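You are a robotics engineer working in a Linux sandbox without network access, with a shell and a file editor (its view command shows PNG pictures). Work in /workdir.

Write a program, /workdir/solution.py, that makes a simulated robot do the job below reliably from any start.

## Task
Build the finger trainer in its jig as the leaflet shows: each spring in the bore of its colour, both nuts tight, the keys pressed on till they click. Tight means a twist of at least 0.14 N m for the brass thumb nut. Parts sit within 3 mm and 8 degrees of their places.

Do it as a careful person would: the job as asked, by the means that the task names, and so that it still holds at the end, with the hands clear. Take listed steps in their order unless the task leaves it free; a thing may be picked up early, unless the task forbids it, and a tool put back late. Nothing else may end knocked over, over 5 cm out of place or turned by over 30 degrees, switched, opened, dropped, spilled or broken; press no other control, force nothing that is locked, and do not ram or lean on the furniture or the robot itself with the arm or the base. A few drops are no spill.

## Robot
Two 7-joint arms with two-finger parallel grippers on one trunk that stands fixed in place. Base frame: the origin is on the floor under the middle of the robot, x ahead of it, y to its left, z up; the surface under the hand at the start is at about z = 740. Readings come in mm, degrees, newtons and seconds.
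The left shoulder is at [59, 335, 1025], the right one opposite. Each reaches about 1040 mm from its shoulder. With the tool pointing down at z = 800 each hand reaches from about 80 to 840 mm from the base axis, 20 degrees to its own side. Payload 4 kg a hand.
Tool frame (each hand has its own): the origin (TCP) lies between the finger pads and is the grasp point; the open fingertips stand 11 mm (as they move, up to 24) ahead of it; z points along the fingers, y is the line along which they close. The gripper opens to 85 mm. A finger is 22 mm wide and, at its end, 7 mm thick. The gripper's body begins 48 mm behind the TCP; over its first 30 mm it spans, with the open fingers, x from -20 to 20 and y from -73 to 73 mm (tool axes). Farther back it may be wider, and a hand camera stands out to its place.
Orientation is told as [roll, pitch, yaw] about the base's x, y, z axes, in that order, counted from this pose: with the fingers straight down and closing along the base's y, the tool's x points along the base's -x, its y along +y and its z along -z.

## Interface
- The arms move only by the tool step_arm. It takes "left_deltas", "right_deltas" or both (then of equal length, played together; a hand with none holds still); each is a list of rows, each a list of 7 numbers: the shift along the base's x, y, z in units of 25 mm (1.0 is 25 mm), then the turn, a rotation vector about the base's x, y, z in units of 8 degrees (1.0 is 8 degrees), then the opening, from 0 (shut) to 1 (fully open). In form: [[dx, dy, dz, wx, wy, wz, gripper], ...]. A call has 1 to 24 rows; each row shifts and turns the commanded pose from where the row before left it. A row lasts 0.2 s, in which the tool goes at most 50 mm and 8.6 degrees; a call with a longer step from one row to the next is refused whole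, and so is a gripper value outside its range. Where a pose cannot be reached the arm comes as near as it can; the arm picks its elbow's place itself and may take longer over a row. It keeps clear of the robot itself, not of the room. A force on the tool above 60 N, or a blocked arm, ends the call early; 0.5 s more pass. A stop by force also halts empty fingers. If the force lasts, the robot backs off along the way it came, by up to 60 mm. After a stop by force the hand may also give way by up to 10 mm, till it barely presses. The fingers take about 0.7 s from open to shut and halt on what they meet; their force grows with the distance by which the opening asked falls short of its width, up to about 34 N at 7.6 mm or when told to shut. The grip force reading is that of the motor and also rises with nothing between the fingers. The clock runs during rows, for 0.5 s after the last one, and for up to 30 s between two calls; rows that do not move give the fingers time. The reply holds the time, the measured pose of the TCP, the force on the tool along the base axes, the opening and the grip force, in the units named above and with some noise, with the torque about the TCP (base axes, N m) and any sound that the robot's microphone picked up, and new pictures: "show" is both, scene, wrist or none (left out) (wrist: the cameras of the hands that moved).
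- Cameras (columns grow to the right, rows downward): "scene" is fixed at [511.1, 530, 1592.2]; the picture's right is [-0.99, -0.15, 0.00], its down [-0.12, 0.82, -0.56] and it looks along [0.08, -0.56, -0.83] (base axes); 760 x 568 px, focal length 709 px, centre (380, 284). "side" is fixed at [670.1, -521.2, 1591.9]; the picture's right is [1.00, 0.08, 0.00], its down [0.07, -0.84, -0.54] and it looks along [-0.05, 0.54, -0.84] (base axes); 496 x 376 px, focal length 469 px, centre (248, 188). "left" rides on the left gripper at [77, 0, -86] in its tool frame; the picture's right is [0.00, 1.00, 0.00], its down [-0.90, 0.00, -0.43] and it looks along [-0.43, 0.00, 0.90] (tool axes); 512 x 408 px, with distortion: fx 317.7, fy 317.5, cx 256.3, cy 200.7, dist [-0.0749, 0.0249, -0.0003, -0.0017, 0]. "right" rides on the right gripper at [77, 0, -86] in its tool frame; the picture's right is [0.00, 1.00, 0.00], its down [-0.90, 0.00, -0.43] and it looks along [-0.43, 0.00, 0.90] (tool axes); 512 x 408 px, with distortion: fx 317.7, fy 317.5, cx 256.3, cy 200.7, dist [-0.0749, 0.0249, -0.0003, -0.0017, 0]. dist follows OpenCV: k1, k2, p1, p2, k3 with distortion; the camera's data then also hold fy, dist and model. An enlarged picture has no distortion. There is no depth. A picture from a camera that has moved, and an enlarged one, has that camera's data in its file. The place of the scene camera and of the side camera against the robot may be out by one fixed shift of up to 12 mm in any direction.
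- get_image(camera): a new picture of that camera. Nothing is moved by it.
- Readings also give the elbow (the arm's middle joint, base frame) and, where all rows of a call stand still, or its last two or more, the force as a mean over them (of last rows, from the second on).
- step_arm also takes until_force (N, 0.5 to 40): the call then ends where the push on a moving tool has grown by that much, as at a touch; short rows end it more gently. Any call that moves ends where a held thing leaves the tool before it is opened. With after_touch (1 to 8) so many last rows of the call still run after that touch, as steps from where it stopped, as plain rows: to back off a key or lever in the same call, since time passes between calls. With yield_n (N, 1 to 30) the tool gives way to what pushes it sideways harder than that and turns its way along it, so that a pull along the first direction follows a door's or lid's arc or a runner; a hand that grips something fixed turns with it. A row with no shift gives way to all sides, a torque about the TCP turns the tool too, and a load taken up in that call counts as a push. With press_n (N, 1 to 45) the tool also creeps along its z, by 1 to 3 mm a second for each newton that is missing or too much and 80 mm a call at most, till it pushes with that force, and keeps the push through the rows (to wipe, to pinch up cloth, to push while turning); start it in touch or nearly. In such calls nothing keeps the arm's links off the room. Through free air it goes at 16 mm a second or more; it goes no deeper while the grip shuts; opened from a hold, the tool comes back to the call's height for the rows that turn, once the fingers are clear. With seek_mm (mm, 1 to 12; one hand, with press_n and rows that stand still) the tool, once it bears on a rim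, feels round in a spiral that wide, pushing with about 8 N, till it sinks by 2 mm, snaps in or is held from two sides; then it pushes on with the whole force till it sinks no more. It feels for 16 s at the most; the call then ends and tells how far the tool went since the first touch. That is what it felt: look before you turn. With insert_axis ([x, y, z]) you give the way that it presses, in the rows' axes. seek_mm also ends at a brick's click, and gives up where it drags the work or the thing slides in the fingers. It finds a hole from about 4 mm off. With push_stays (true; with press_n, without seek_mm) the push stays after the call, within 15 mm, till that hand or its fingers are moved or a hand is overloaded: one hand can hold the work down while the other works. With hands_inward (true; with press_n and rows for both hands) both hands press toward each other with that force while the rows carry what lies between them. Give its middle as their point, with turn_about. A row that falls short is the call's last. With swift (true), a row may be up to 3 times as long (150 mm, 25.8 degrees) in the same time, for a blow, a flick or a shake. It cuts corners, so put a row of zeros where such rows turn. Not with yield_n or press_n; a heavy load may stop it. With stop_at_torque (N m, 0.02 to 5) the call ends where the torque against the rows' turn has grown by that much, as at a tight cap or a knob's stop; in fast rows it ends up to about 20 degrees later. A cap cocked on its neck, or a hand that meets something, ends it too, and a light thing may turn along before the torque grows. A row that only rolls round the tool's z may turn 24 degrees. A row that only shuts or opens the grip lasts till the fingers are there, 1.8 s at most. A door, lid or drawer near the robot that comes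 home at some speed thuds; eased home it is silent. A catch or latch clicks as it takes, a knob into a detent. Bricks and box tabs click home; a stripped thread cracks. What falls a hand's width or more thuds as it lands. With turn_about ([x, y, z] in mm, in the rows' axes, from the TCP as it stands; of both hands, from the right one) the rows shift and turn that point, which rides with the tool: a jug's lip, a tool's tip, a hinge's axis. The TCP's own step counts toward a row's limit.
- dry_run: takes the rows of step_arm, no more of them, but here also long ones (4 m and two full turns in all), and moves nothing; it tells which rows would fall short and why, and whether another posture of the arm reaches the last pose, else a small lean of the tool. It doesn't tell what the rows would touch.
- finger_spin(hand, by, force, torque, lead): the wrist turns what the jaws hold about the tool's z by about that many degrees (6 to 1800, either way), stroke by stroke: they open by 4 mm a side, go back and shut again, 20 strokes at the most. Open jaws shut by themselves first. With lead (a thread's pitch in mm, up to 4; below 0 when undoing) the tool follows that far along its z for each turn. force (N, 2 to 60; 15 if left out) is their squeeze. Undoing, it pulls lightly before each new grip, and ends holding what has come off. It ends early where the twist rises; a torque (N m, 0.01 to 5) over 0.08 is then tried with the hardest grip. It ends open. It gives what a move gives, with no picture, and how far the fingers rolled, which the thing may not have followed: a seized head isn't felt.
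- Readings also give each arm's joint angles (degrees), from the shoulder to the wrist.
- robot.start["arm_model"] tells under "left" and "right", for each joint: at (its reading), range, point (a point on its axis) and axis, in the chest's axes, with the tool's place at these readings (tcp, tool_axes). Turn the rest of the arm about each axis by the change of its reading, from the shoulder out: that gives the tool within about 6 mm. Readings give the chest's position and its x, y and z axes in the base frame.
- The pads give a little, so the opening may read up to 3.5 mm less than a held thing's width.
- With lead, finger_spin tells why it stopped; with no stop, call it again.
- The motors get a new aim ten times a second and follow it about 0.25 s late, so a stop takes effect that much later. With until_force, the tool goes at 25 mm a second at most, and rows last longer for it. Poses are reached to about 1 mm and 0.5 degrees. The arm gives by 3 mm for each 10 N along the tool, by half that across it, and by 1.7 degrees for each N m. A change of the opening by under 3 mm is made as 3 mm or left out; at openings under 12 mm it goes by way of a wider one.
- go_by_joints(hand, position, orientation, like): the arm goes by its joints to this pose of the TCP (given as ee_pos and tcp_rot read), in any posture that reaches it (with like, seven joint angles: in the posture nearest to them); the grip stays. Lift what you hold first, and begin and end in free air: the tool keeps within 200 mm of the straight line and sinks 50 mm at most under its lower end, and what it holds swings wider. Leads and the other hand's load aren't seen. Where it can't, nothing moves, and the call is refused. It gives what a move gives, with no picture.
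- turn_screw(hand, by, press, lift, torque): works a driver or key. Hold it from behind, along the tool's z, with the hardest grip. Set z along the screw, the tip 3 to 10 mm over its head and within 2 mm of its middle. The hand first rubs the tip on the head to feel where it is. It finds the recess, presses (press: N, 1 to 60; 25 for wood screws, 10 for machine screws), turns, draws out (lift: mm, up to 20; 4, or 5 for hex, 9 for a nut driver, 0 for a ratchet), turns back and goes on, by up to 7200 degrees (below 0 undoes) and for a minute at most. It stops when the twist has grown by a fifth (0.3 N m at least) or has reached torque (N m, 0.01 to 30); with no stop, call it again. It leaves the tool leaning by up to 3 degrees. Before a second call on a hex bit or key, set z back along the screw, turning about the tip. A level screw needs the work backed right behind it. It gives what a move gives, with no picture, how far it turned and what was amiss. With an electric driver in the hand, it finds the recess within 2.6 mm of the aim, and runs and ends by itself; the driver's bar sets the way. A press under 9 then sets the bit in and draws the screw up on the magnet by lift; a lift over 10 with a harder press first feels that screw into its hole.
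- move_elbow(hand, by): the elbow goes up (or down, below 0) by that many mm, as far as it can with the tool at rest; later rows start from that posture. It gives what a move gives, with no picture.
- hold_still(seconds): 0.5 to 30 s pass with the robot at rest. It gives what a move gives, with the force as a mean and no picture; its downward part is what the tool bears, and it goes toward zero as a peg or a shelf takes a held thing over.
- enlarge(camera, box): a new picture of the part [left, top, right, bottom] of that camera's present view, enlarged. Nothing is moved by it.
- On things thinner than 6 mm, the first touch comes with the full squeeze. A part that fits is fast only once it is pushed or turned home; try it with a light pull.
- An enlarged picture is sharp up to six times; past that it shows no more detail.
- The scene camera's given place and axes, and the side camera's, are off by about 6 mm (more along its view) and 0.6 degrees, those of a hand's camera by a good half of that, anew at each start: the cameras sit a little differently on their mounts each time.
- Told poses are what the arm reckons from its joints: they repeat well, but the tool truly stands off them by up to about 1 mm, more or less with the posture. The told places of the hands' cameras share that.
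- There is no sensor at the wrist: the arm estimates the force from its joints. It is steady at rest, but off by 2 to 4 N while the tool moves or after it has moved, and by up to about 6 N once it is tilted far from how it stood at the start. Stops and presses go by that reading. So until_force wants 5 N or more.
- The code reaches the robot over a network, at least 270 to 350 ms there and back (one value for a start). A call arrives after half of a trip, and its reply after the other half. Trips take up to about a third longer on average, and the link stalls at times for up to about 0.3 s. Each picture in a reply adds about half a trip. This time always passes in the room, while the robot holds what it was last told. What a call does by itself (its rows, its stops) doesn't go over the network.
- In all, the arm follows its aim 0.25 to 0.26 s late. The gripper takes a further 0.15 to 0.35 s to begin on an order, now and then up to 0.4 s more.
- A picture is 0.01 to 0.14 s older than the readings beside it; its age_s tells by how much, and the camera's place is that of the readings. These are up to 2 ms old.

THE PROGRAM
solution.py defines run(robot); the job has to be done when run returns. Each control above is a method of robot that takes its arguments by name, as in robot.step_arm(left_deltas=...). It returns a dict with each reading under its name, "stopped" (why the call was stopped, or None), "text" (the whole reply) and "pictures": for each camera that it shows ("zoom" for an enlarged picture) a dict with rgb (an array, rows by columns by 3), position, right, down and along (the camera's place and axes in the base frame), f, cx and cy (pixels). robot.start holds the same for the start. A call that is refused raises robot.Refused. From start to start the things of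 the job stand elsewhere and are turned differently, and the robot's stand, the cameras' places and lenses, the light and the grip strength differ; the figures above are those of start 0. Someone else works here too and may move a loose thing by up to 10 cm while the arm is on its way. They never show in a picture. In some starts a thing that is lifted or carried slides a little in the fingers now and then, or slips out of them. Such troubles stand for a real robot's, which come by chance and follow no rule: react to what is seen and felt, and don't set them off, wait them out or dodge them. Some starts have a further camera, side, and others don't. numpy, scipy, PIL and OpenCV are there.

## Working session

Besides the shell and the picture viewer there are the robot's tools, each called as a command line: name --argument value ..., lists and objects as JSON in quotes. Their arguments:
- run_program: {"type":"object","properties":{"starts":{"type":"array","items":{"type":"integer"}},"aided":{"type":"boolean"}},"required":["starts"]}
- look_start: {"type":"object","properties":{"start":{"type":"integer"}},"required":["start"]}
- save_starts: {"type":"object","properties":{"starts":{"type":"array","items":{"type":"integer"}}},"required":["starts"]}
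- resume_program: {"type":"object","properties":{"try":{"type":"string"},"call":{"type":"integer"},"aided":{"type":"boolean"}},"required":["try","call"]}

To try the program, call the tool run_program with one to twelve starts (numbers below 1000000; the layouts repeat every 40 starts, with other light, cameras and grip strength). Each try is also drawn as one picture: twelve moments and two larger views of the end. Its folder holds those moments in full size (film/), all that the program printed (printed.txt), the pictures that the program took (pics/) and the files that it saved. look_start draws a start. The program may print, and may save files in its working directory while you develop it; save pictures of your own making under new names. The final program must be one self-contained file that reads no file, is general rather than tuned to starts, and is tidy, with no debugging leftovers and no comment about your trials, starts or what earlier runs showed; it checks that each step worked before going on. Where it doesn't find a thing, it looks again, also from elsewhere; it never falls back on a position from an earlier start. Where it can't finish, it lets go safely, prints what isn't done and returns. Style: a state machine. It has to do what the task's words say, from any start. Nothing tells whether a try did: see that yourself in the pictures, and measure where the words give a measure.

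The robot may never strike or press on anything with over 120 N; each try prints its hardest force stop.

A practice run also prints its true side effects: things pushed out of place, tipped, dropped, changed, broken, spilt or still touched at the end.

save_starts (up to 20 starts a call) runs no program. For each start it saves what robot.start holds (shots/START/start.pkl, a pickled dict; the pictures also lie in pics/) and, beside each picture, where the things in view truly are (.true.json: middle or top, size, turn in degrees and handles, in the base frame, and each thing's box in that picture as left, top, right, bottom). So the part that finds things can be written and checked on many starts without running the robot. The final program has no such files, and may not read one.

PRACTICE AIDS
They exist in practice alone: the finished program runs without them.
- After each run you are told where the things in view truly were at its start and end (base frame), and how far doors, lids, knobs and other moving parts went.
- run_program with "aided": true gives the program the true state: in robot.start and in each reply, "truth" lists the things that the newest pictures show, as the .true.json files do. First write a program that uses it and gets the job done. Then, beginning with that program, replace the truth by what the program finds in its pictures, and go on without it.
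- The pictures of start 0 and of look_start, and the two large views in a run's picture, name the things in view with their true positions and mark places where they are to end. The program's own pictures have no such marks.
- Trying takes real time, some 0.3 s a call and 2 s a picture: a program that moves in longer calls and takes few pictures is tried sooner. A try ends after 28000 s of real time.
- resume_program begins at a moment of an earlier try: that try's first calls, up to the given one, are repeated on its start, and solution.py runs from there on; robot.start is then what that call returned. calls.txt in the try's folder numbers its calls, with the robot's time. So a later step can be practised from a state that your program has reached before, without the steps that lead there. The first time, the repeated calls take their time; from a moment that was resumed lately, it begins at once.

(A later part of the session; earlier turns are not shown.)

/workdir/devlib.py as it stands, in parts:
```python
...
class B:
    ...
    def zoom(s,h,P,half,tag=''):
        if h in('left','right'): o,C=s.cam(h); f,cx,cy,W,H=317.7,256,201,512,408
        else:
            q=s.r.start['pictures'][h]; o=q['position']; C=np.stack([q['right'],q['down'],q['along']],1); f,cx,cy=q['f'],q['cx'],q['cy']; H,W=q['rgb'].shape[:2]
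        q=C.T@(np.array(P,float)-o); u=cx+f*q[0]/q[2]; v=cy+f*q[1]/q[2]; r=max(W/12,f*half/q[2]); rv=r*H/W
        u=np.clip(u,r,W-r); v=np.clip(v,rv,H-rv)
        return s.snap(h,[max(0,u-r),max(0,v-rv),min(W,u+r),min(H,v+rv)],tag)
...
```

View /workdir/runs/062_start5425/film.png

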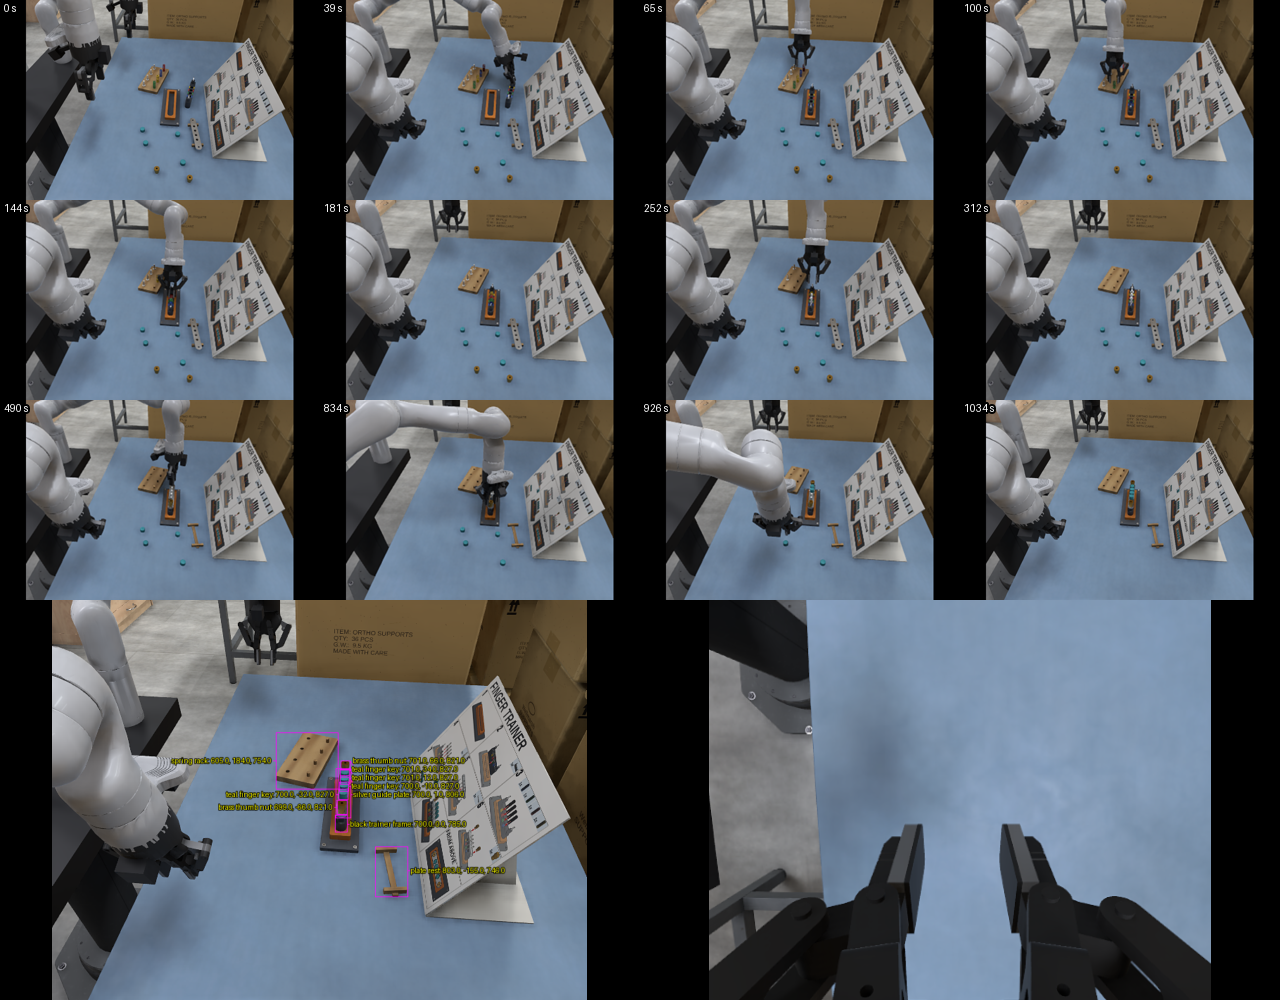

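```bash
cd /workdir; cat > sheet.py <<'E'
import sys,glob,cv2,numpy as np,os
def sheet(files,cols,size,out):
    ims=[]
    for f in files:
        im=cv2.resize(cv2.imread(f),size,interpolation=cv2.INTER_AREA)
        cv2.putText(im,f.split('/')[1][-4:]+' '+os.path.basename(f)[:-4],(3,12),0,0.42,(0,0,255),1); ims.append(im)
    while len(ims)%cols: ims.append(np.zeros_like(ims[0]))
    cv2.imwrite(out,np.vstack([np.hstack(ims[i:i+cols]) for i in range(0,len(ims),cols)]))
E
python3 - <<'E'
from sheet import *
runs=sorted(glob.glob('runs/062_*'))
sheet([sorted(glob.glob(r+'/pics/*zoom.png'))[-2] for r in runs],3,(512,408),'view/a.png')
for r in runs:
    L=[l.split() for l in open(r+'/calls.txt')]
    print(r[-4:],' '.join(f"{l[0]}" for l in L if l[3]=='get_image'))
for s in (5003,5130,5468,5425):
    F=[f for f in sorted(glob.glob(f'runs/062_start{s}/pics/*.png')) if 'zoom' not in f and '/000_' not in f]
    sheet(F,7,(256,204),f'view/s{s}.png')
E
```

```text
5003 14 16 19 36 39 41 43 46 48 50 69 88 110 114 117 120 124 127 131 149 170 189 191 193 196 215 235 252 257 259 277 337 365 394 421
5046 14 16 19 36 38 57 80 101 119 140 158 178 197 199 220 222 240 298 323 349 375
5087 14 16 19 39 41 60 81 99 120 141 159 180 201 205 208 212 214 216 234 252 315 341 367 393
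5130 14 16 19 21 41 60 70 72 75 78 81 83 97 100 103 106 108 120 123 126 147 168 189 207 225 243 262 283 285 287 305 360 384 410 438
5172 14 16 19 21 38 56 77 95 116 119 121 141 159 177 199 222 224 226 244 300 325 351 380
5215 15 17 20 22 39 58 79 97 118 139 160 181 203 224 226 228 249 307 335 363 390
5257 14 16 19 39 41 59 79 97 117 135 156 177 199 201 222 224 245 250 252 309 337 367 396
5298 14 16 19 21 41 60 81 99 117 138 140 161 182 204 221 223 225 246 300 325 349 377
5340 14 16 19 21 39 41 43 46 48 50 71 92 110 131 134 153 174 192 212 231 252 306 332 361 389
5383 14 16 19 21 38 56 74 92 113 131 152 154 172 192 194 215 217 238 299 326 355 383
5425 14 16 19 36 38 59 77 96 117 120 122 143 164 184 203 221 223 225 227 248 306 335 364 391 401 403 406 409
5468 14 16 19 36 38 59 77 87 89 92 95 98 100 113 116 119 122 124 136 139 142 160 178 181 184 202 222 240 259 280 282 284 286 308 365 390 419 448 453 455
```

View /workdir/view/a.png

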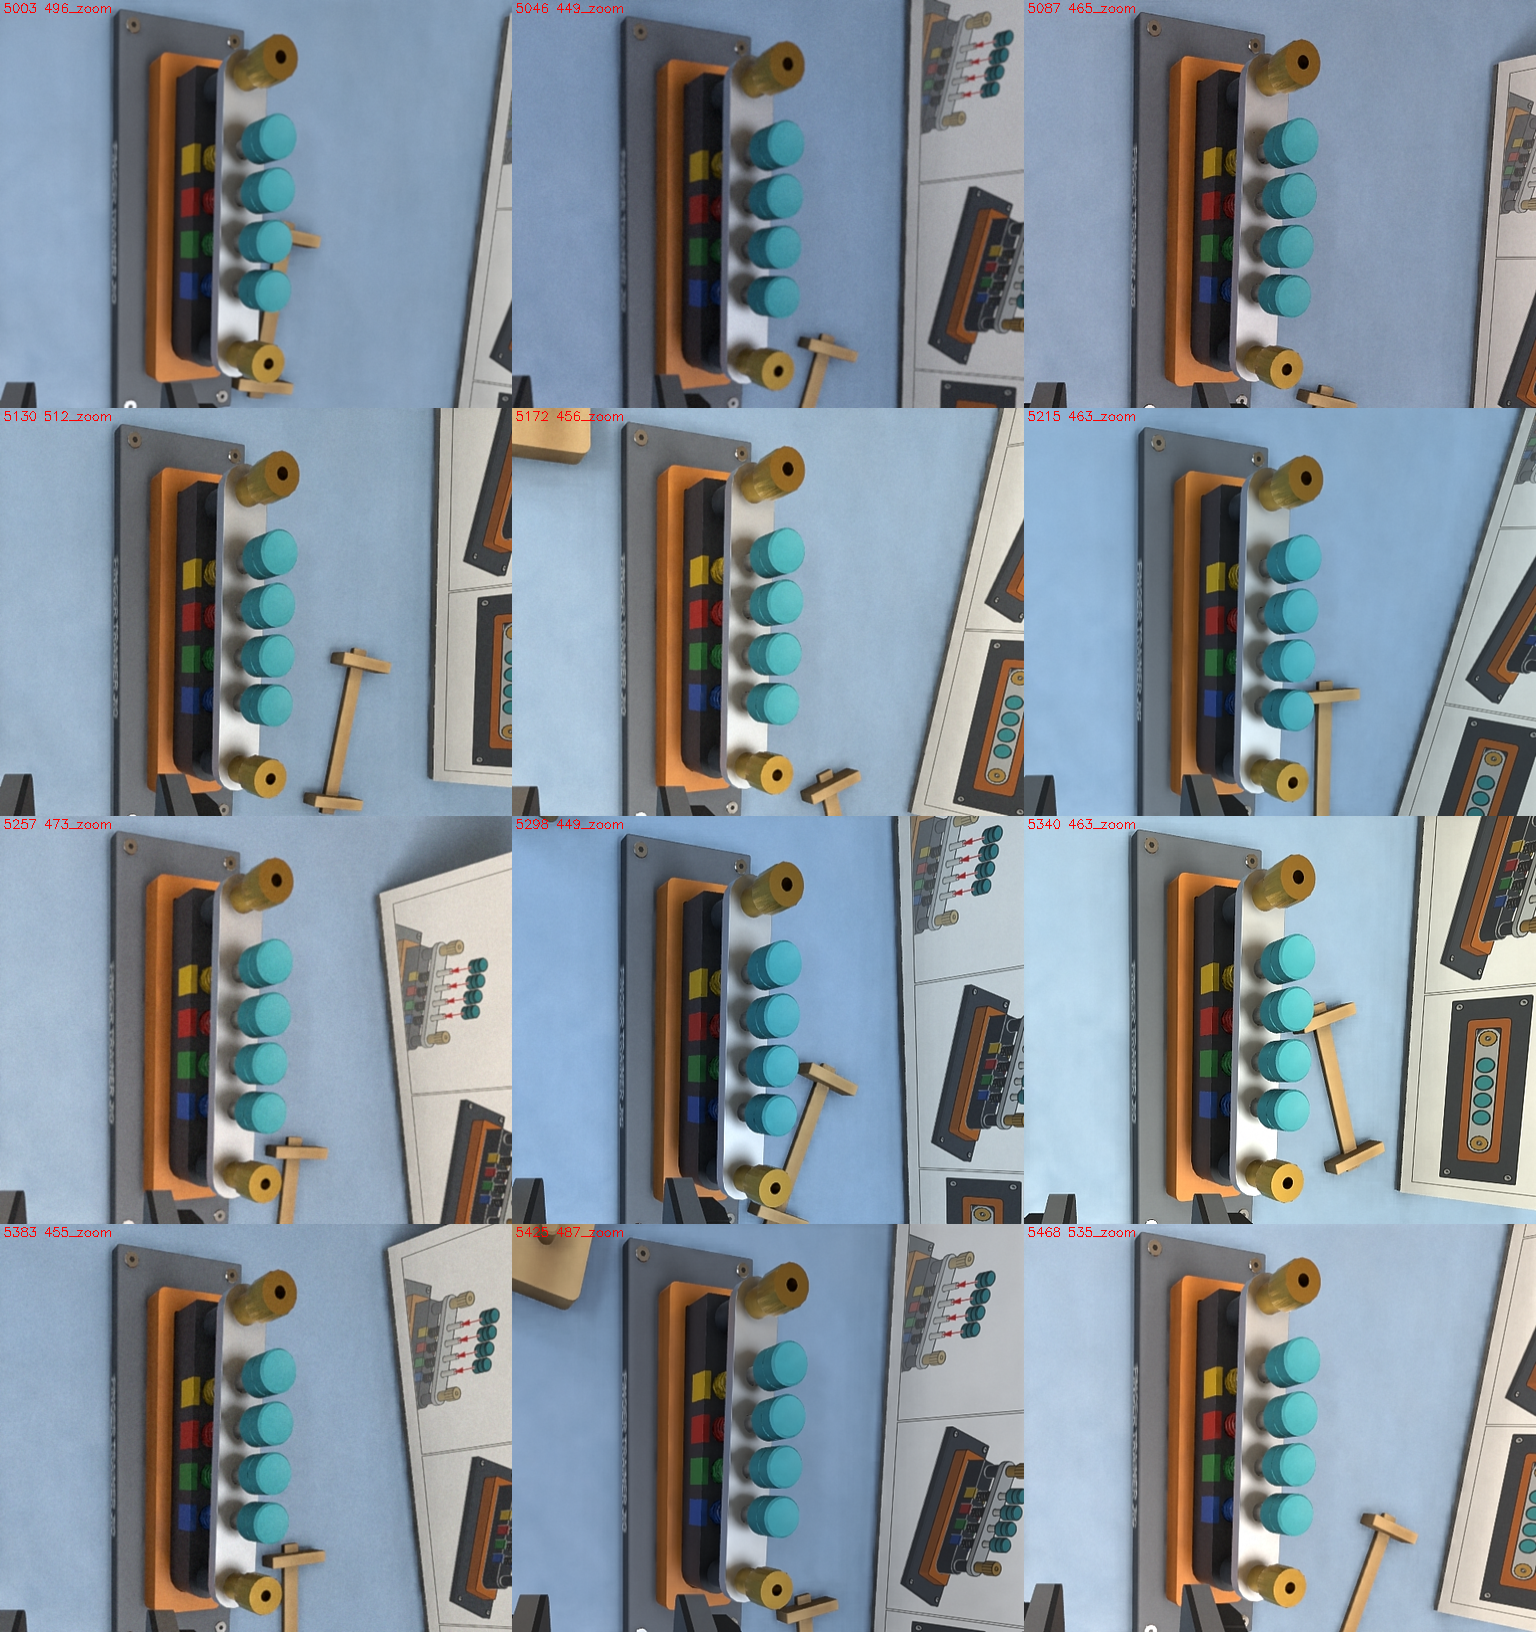

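View /workdir/view/s5130.png

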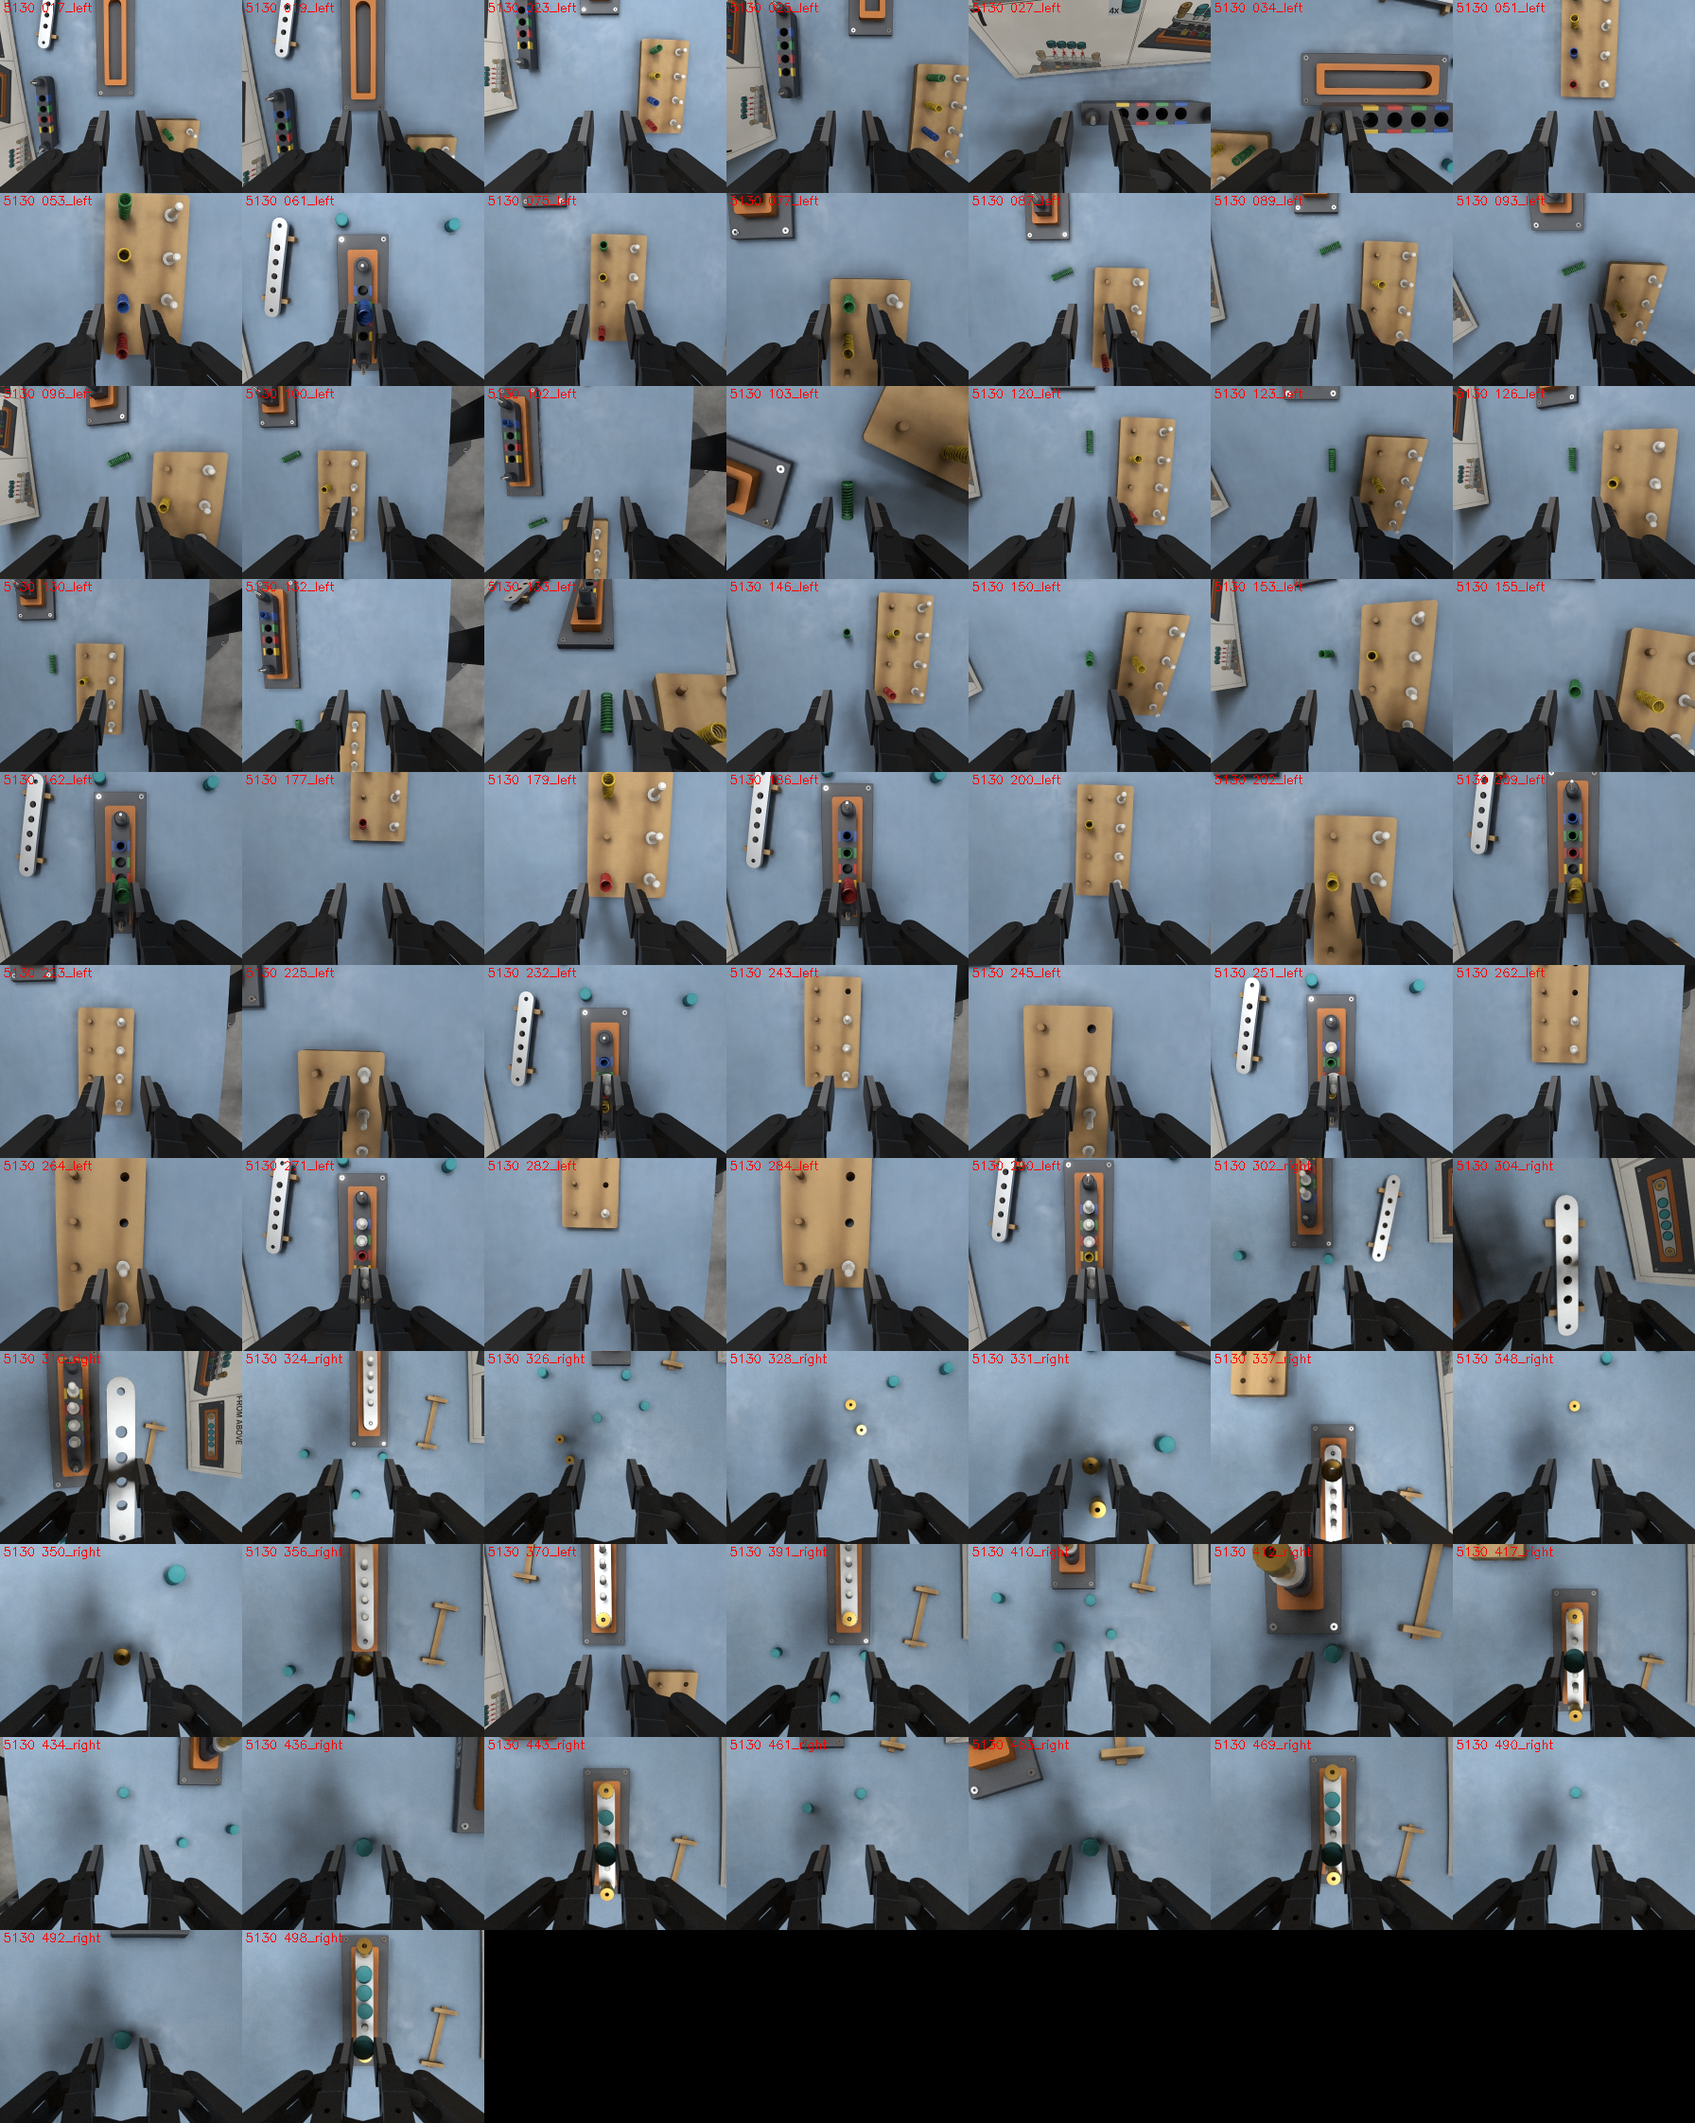

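View /workdir/view/s5468.png

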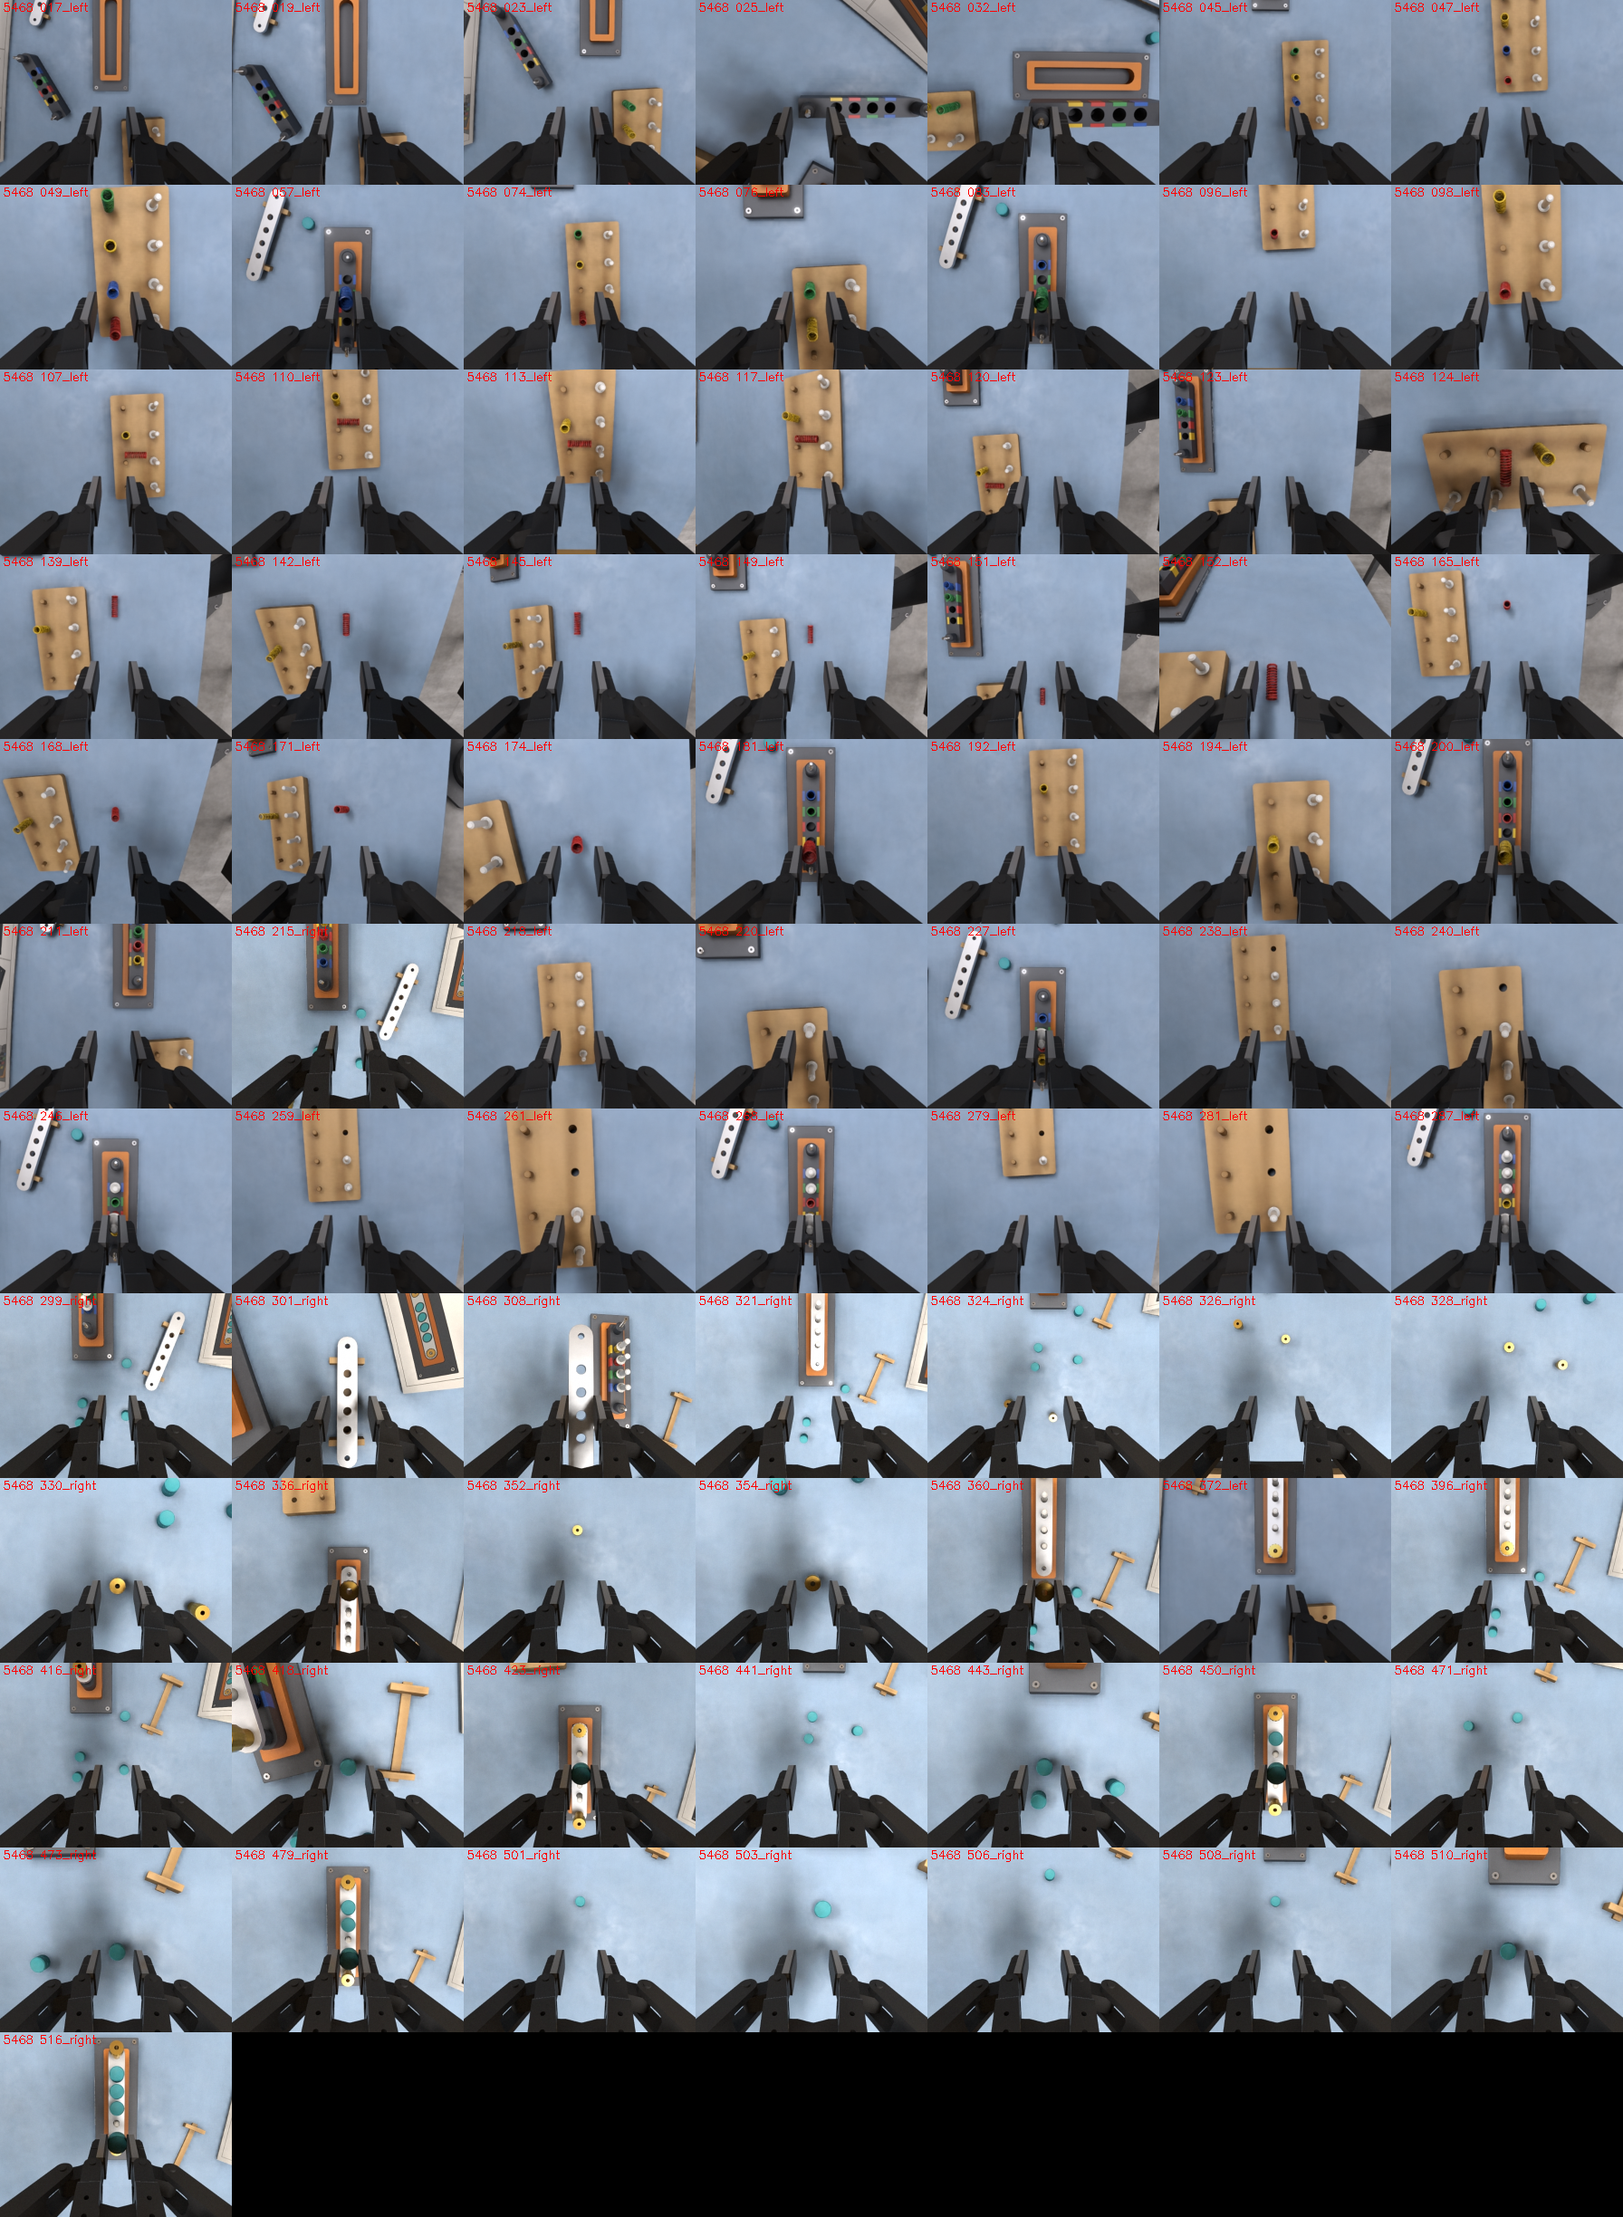

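```bash
cd /workdir && ls view/s5003.png view/s5425.png; cat src/[a-y]_*.py | cmp - solution.py && echo same; mkdir -p old && cp solution.py old/solution_062.py; for d in runs/062_start*; do echo $d $(wc -l < $d/calls.txt) "$(cat $d/printed.txt | tr '\n' '|' | cut -c1-300)"; done; cat sheet.py
```

```text
view/s5003.png
view/s5425.png
same
runs/062_start5003 445 The finger trainer is built.|
runs/062_start5046 402 The finger trainer is built.|
runs/062_start5087 417 The finger trainer is built.|
runs/062_start5130 462 The finger trainer is built.|
runs/062_start5172 408 The finger trainer is built.|
runs/062_start5215 414 The finger trainer is built.|
runs/062_start5257 424 The finger trainer is built.|
runs/062_start5298 402 The finger trainer is built.|
runs/062_start5340 414 The finger trainer is built.|
runs/062_start5383 408 The finger trainer is built.|
runs/062_start5425 437 The finger trainer is built.|
runs/062_start5468 483 The finger trainer is built.|
import sys,glob,cv2,numpy as np,os
def sheet(files,cols,size,out):
    ims=[]
    for f in files:
        im=cv2.resize(cv2.imread(f),size,interpolation=cv2.INTER_AREA)
        cv2.putText(im,f.split('/')[1][-4:]+' '+os.path.basename(f)[:-4],(3,12),0,0.42,(0,0,255),1); ims.append(im)
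    while len(ims)%cols: ims.append(np.zeros_like(ims[0]))
    cv2.imwrite(out,np.vstack([np.hstack(ims[i:i+cols]) for i in range(0,len(ims),cols)]))
```

View /workdir/view/s5003.png

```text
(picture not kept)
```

View /workdir/view/s5425.png

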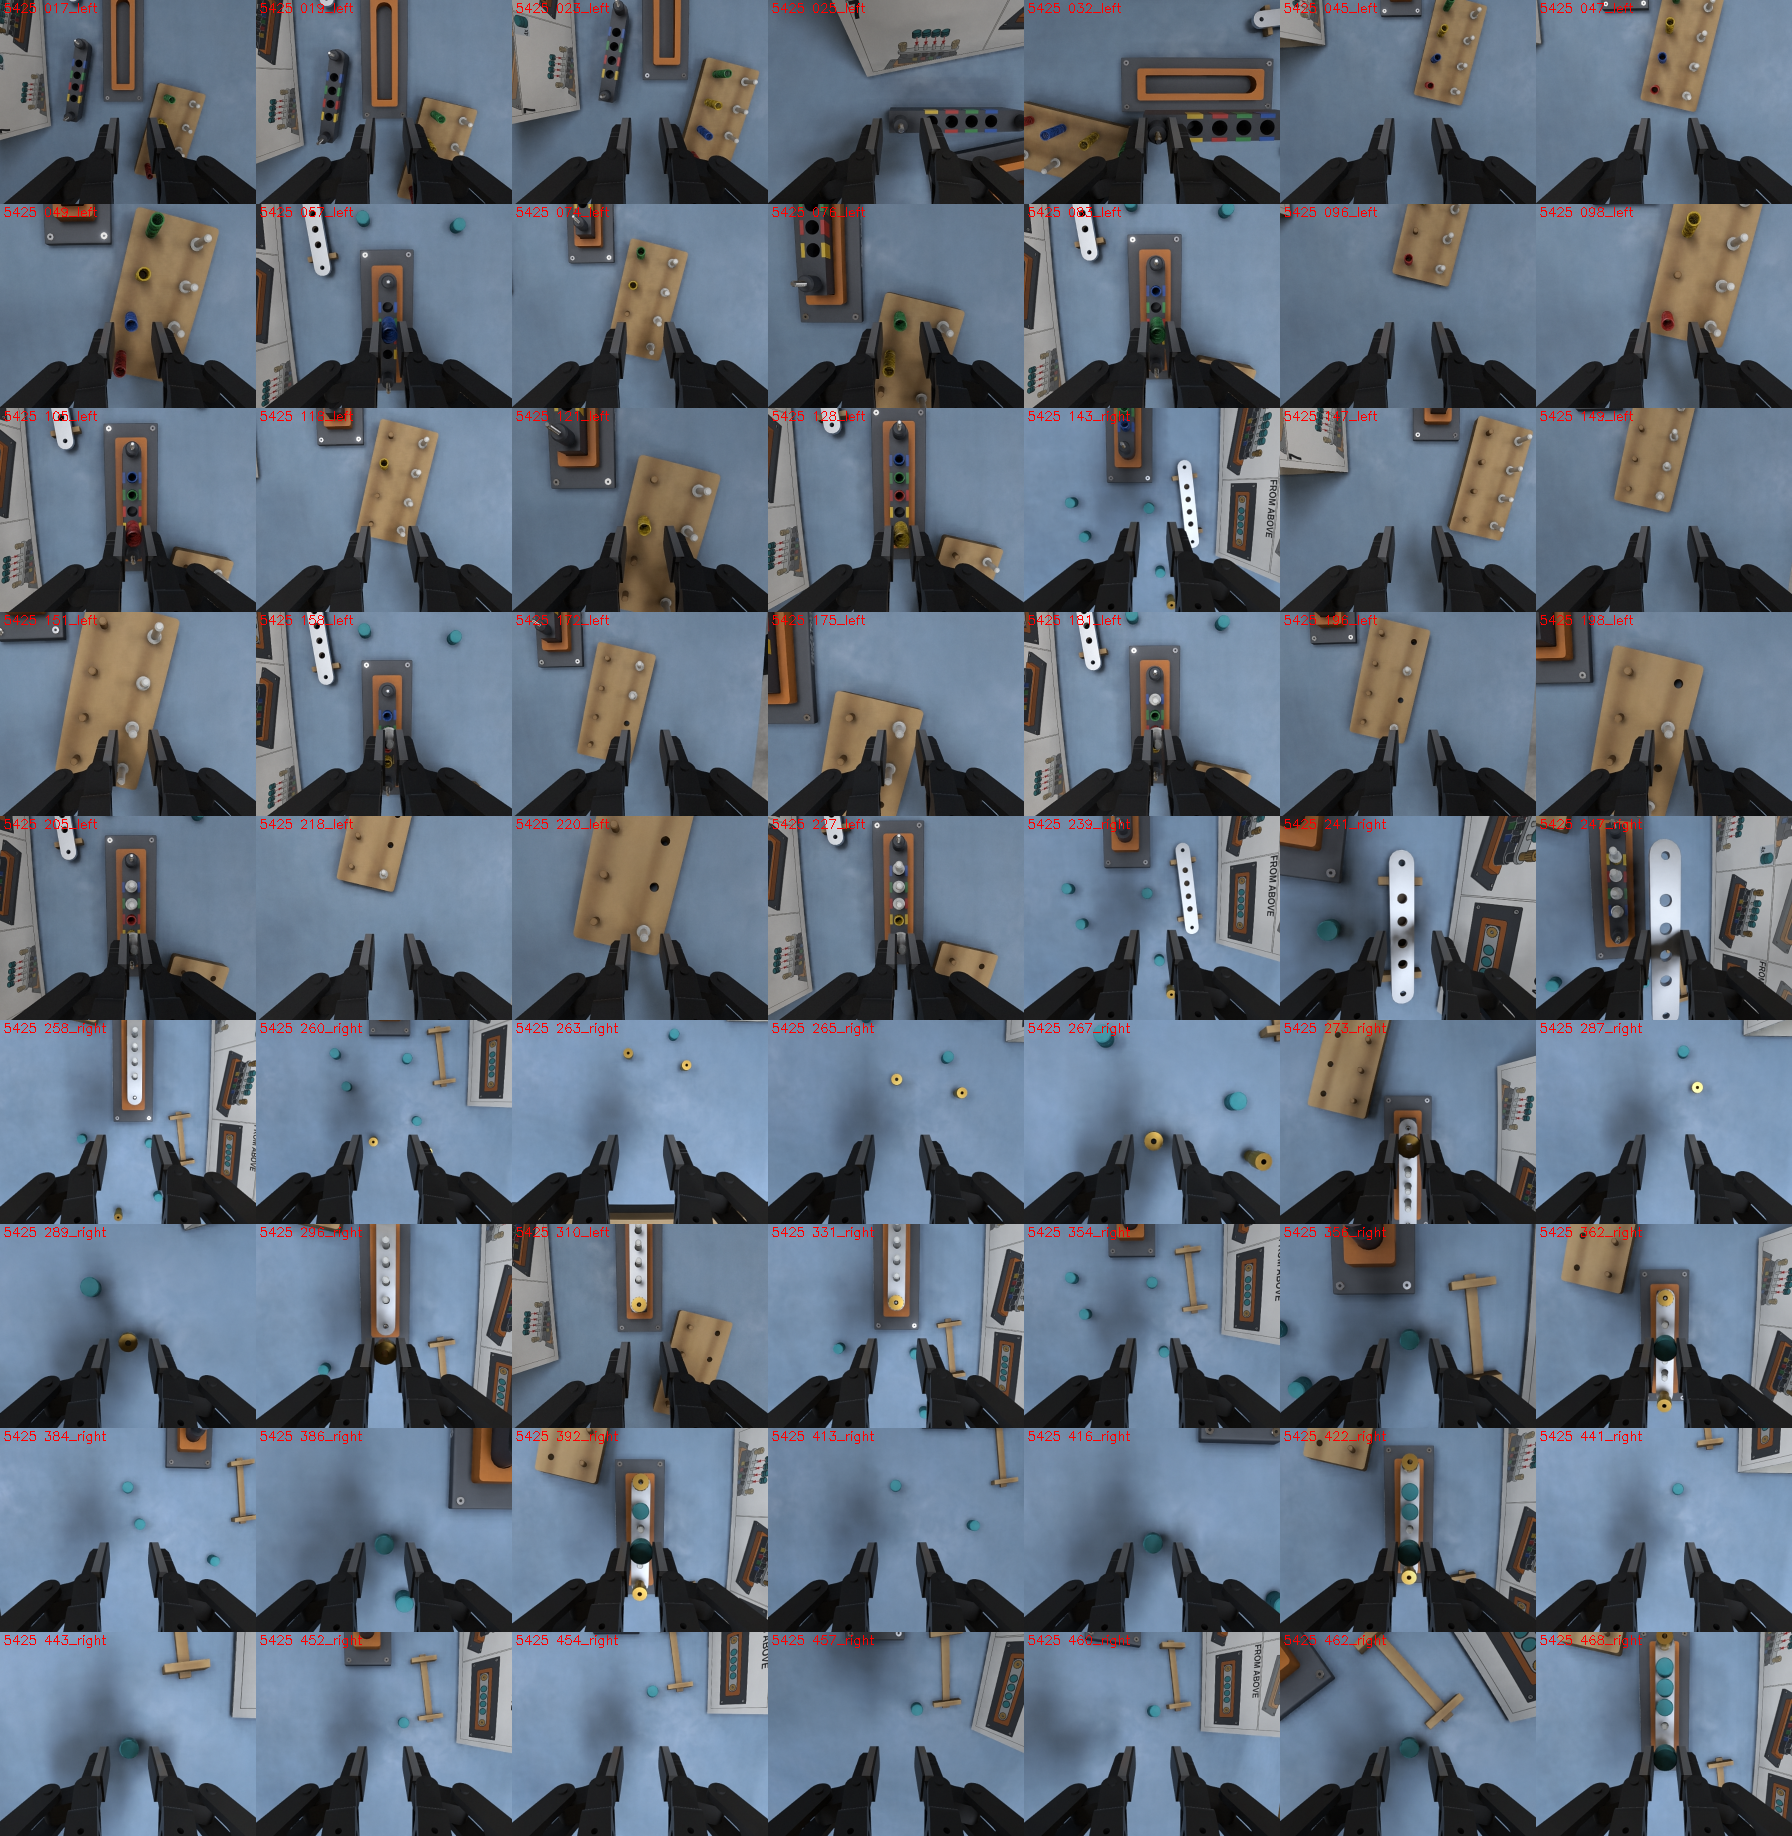

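```bash
cd /workdir && sed -n 383,412p runs/062_start5425/calls.txt | cut -c1-260; echo ------; for d in runs/062_start*; do echo $d $(grep -ci "left the tool\|leaves\|slip" $d/calls.txt); grep -i "left the tool\|leaves\|slip\|thud" $d/calls.txt | cut -c1-220; done
```

```text
383 952.3 s step_arm
384 954.2 s step_arm
385 956.1 s step_arm
386 956.5 s enlarge
387 959.5 s step_arm
388 959.9 s enlarge
389 960.6 s enlarge
390 964.0 s step_arm
391 964.4 s get_image
392 965.0 s enlarge
393 967.6 s step_arm
394 968.4 s enlarge
395 971.3 s step_arm
396 973.5 s step_arm
397 975.0 s step_arm
398 977.0 s step_arm
399 978.7 s step_arm
400 981.0 s step_arm
401 981.4 s get_image
402 983.2 s step_arm
403 983.6 s get_image
404 984.2 s enlarge
405 986.2 s step_arm
406 986.6 s get_image
407 987.2 s enlarge
408 989.7 s step_arm
409 990.1 s get_image
410 990.7 s enlarge
411 997.9 s step_arm
412 998.4 s enlarge
------
runs/062_start5003 0
runs/062_start5046 0
runs/062_start5087 0
runs/062_start5130 0
runs/062_start5172 0
runs/062_start5215 0
runs/062_start5257 0
runs/062_start5298 0
runs/062_start5340 0
runs/062_start5383 0
runs/062_start5425 0
runs/062_start5468 0
```

```bash
cd /workdir && python3 -c "
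import glob
from sheet import sheet
for s in ('5257','5087','5215','5340'):
    fs=sorted(f for f in glob.glob(f'runs/062_start{s}/pics/*.png') if ('_left' in f or '_right' in f))
    print(s,len(fs))
fs=sorted(f for f in glob.glob('runs/062_start5257/pics/*.png') if ('_left' in f or '_right' in f))
sheet(fs[2:],9,(200,160),'view/s5257.png')
"; python3 -m py_compile solution.py && echo compiles; grep -n "open(\|truth\|np.load\|pickle\|imwrite\|imread" solution.py | head
```

```text
5257 60
5087 60
5215 57
5340 61
compiles
```

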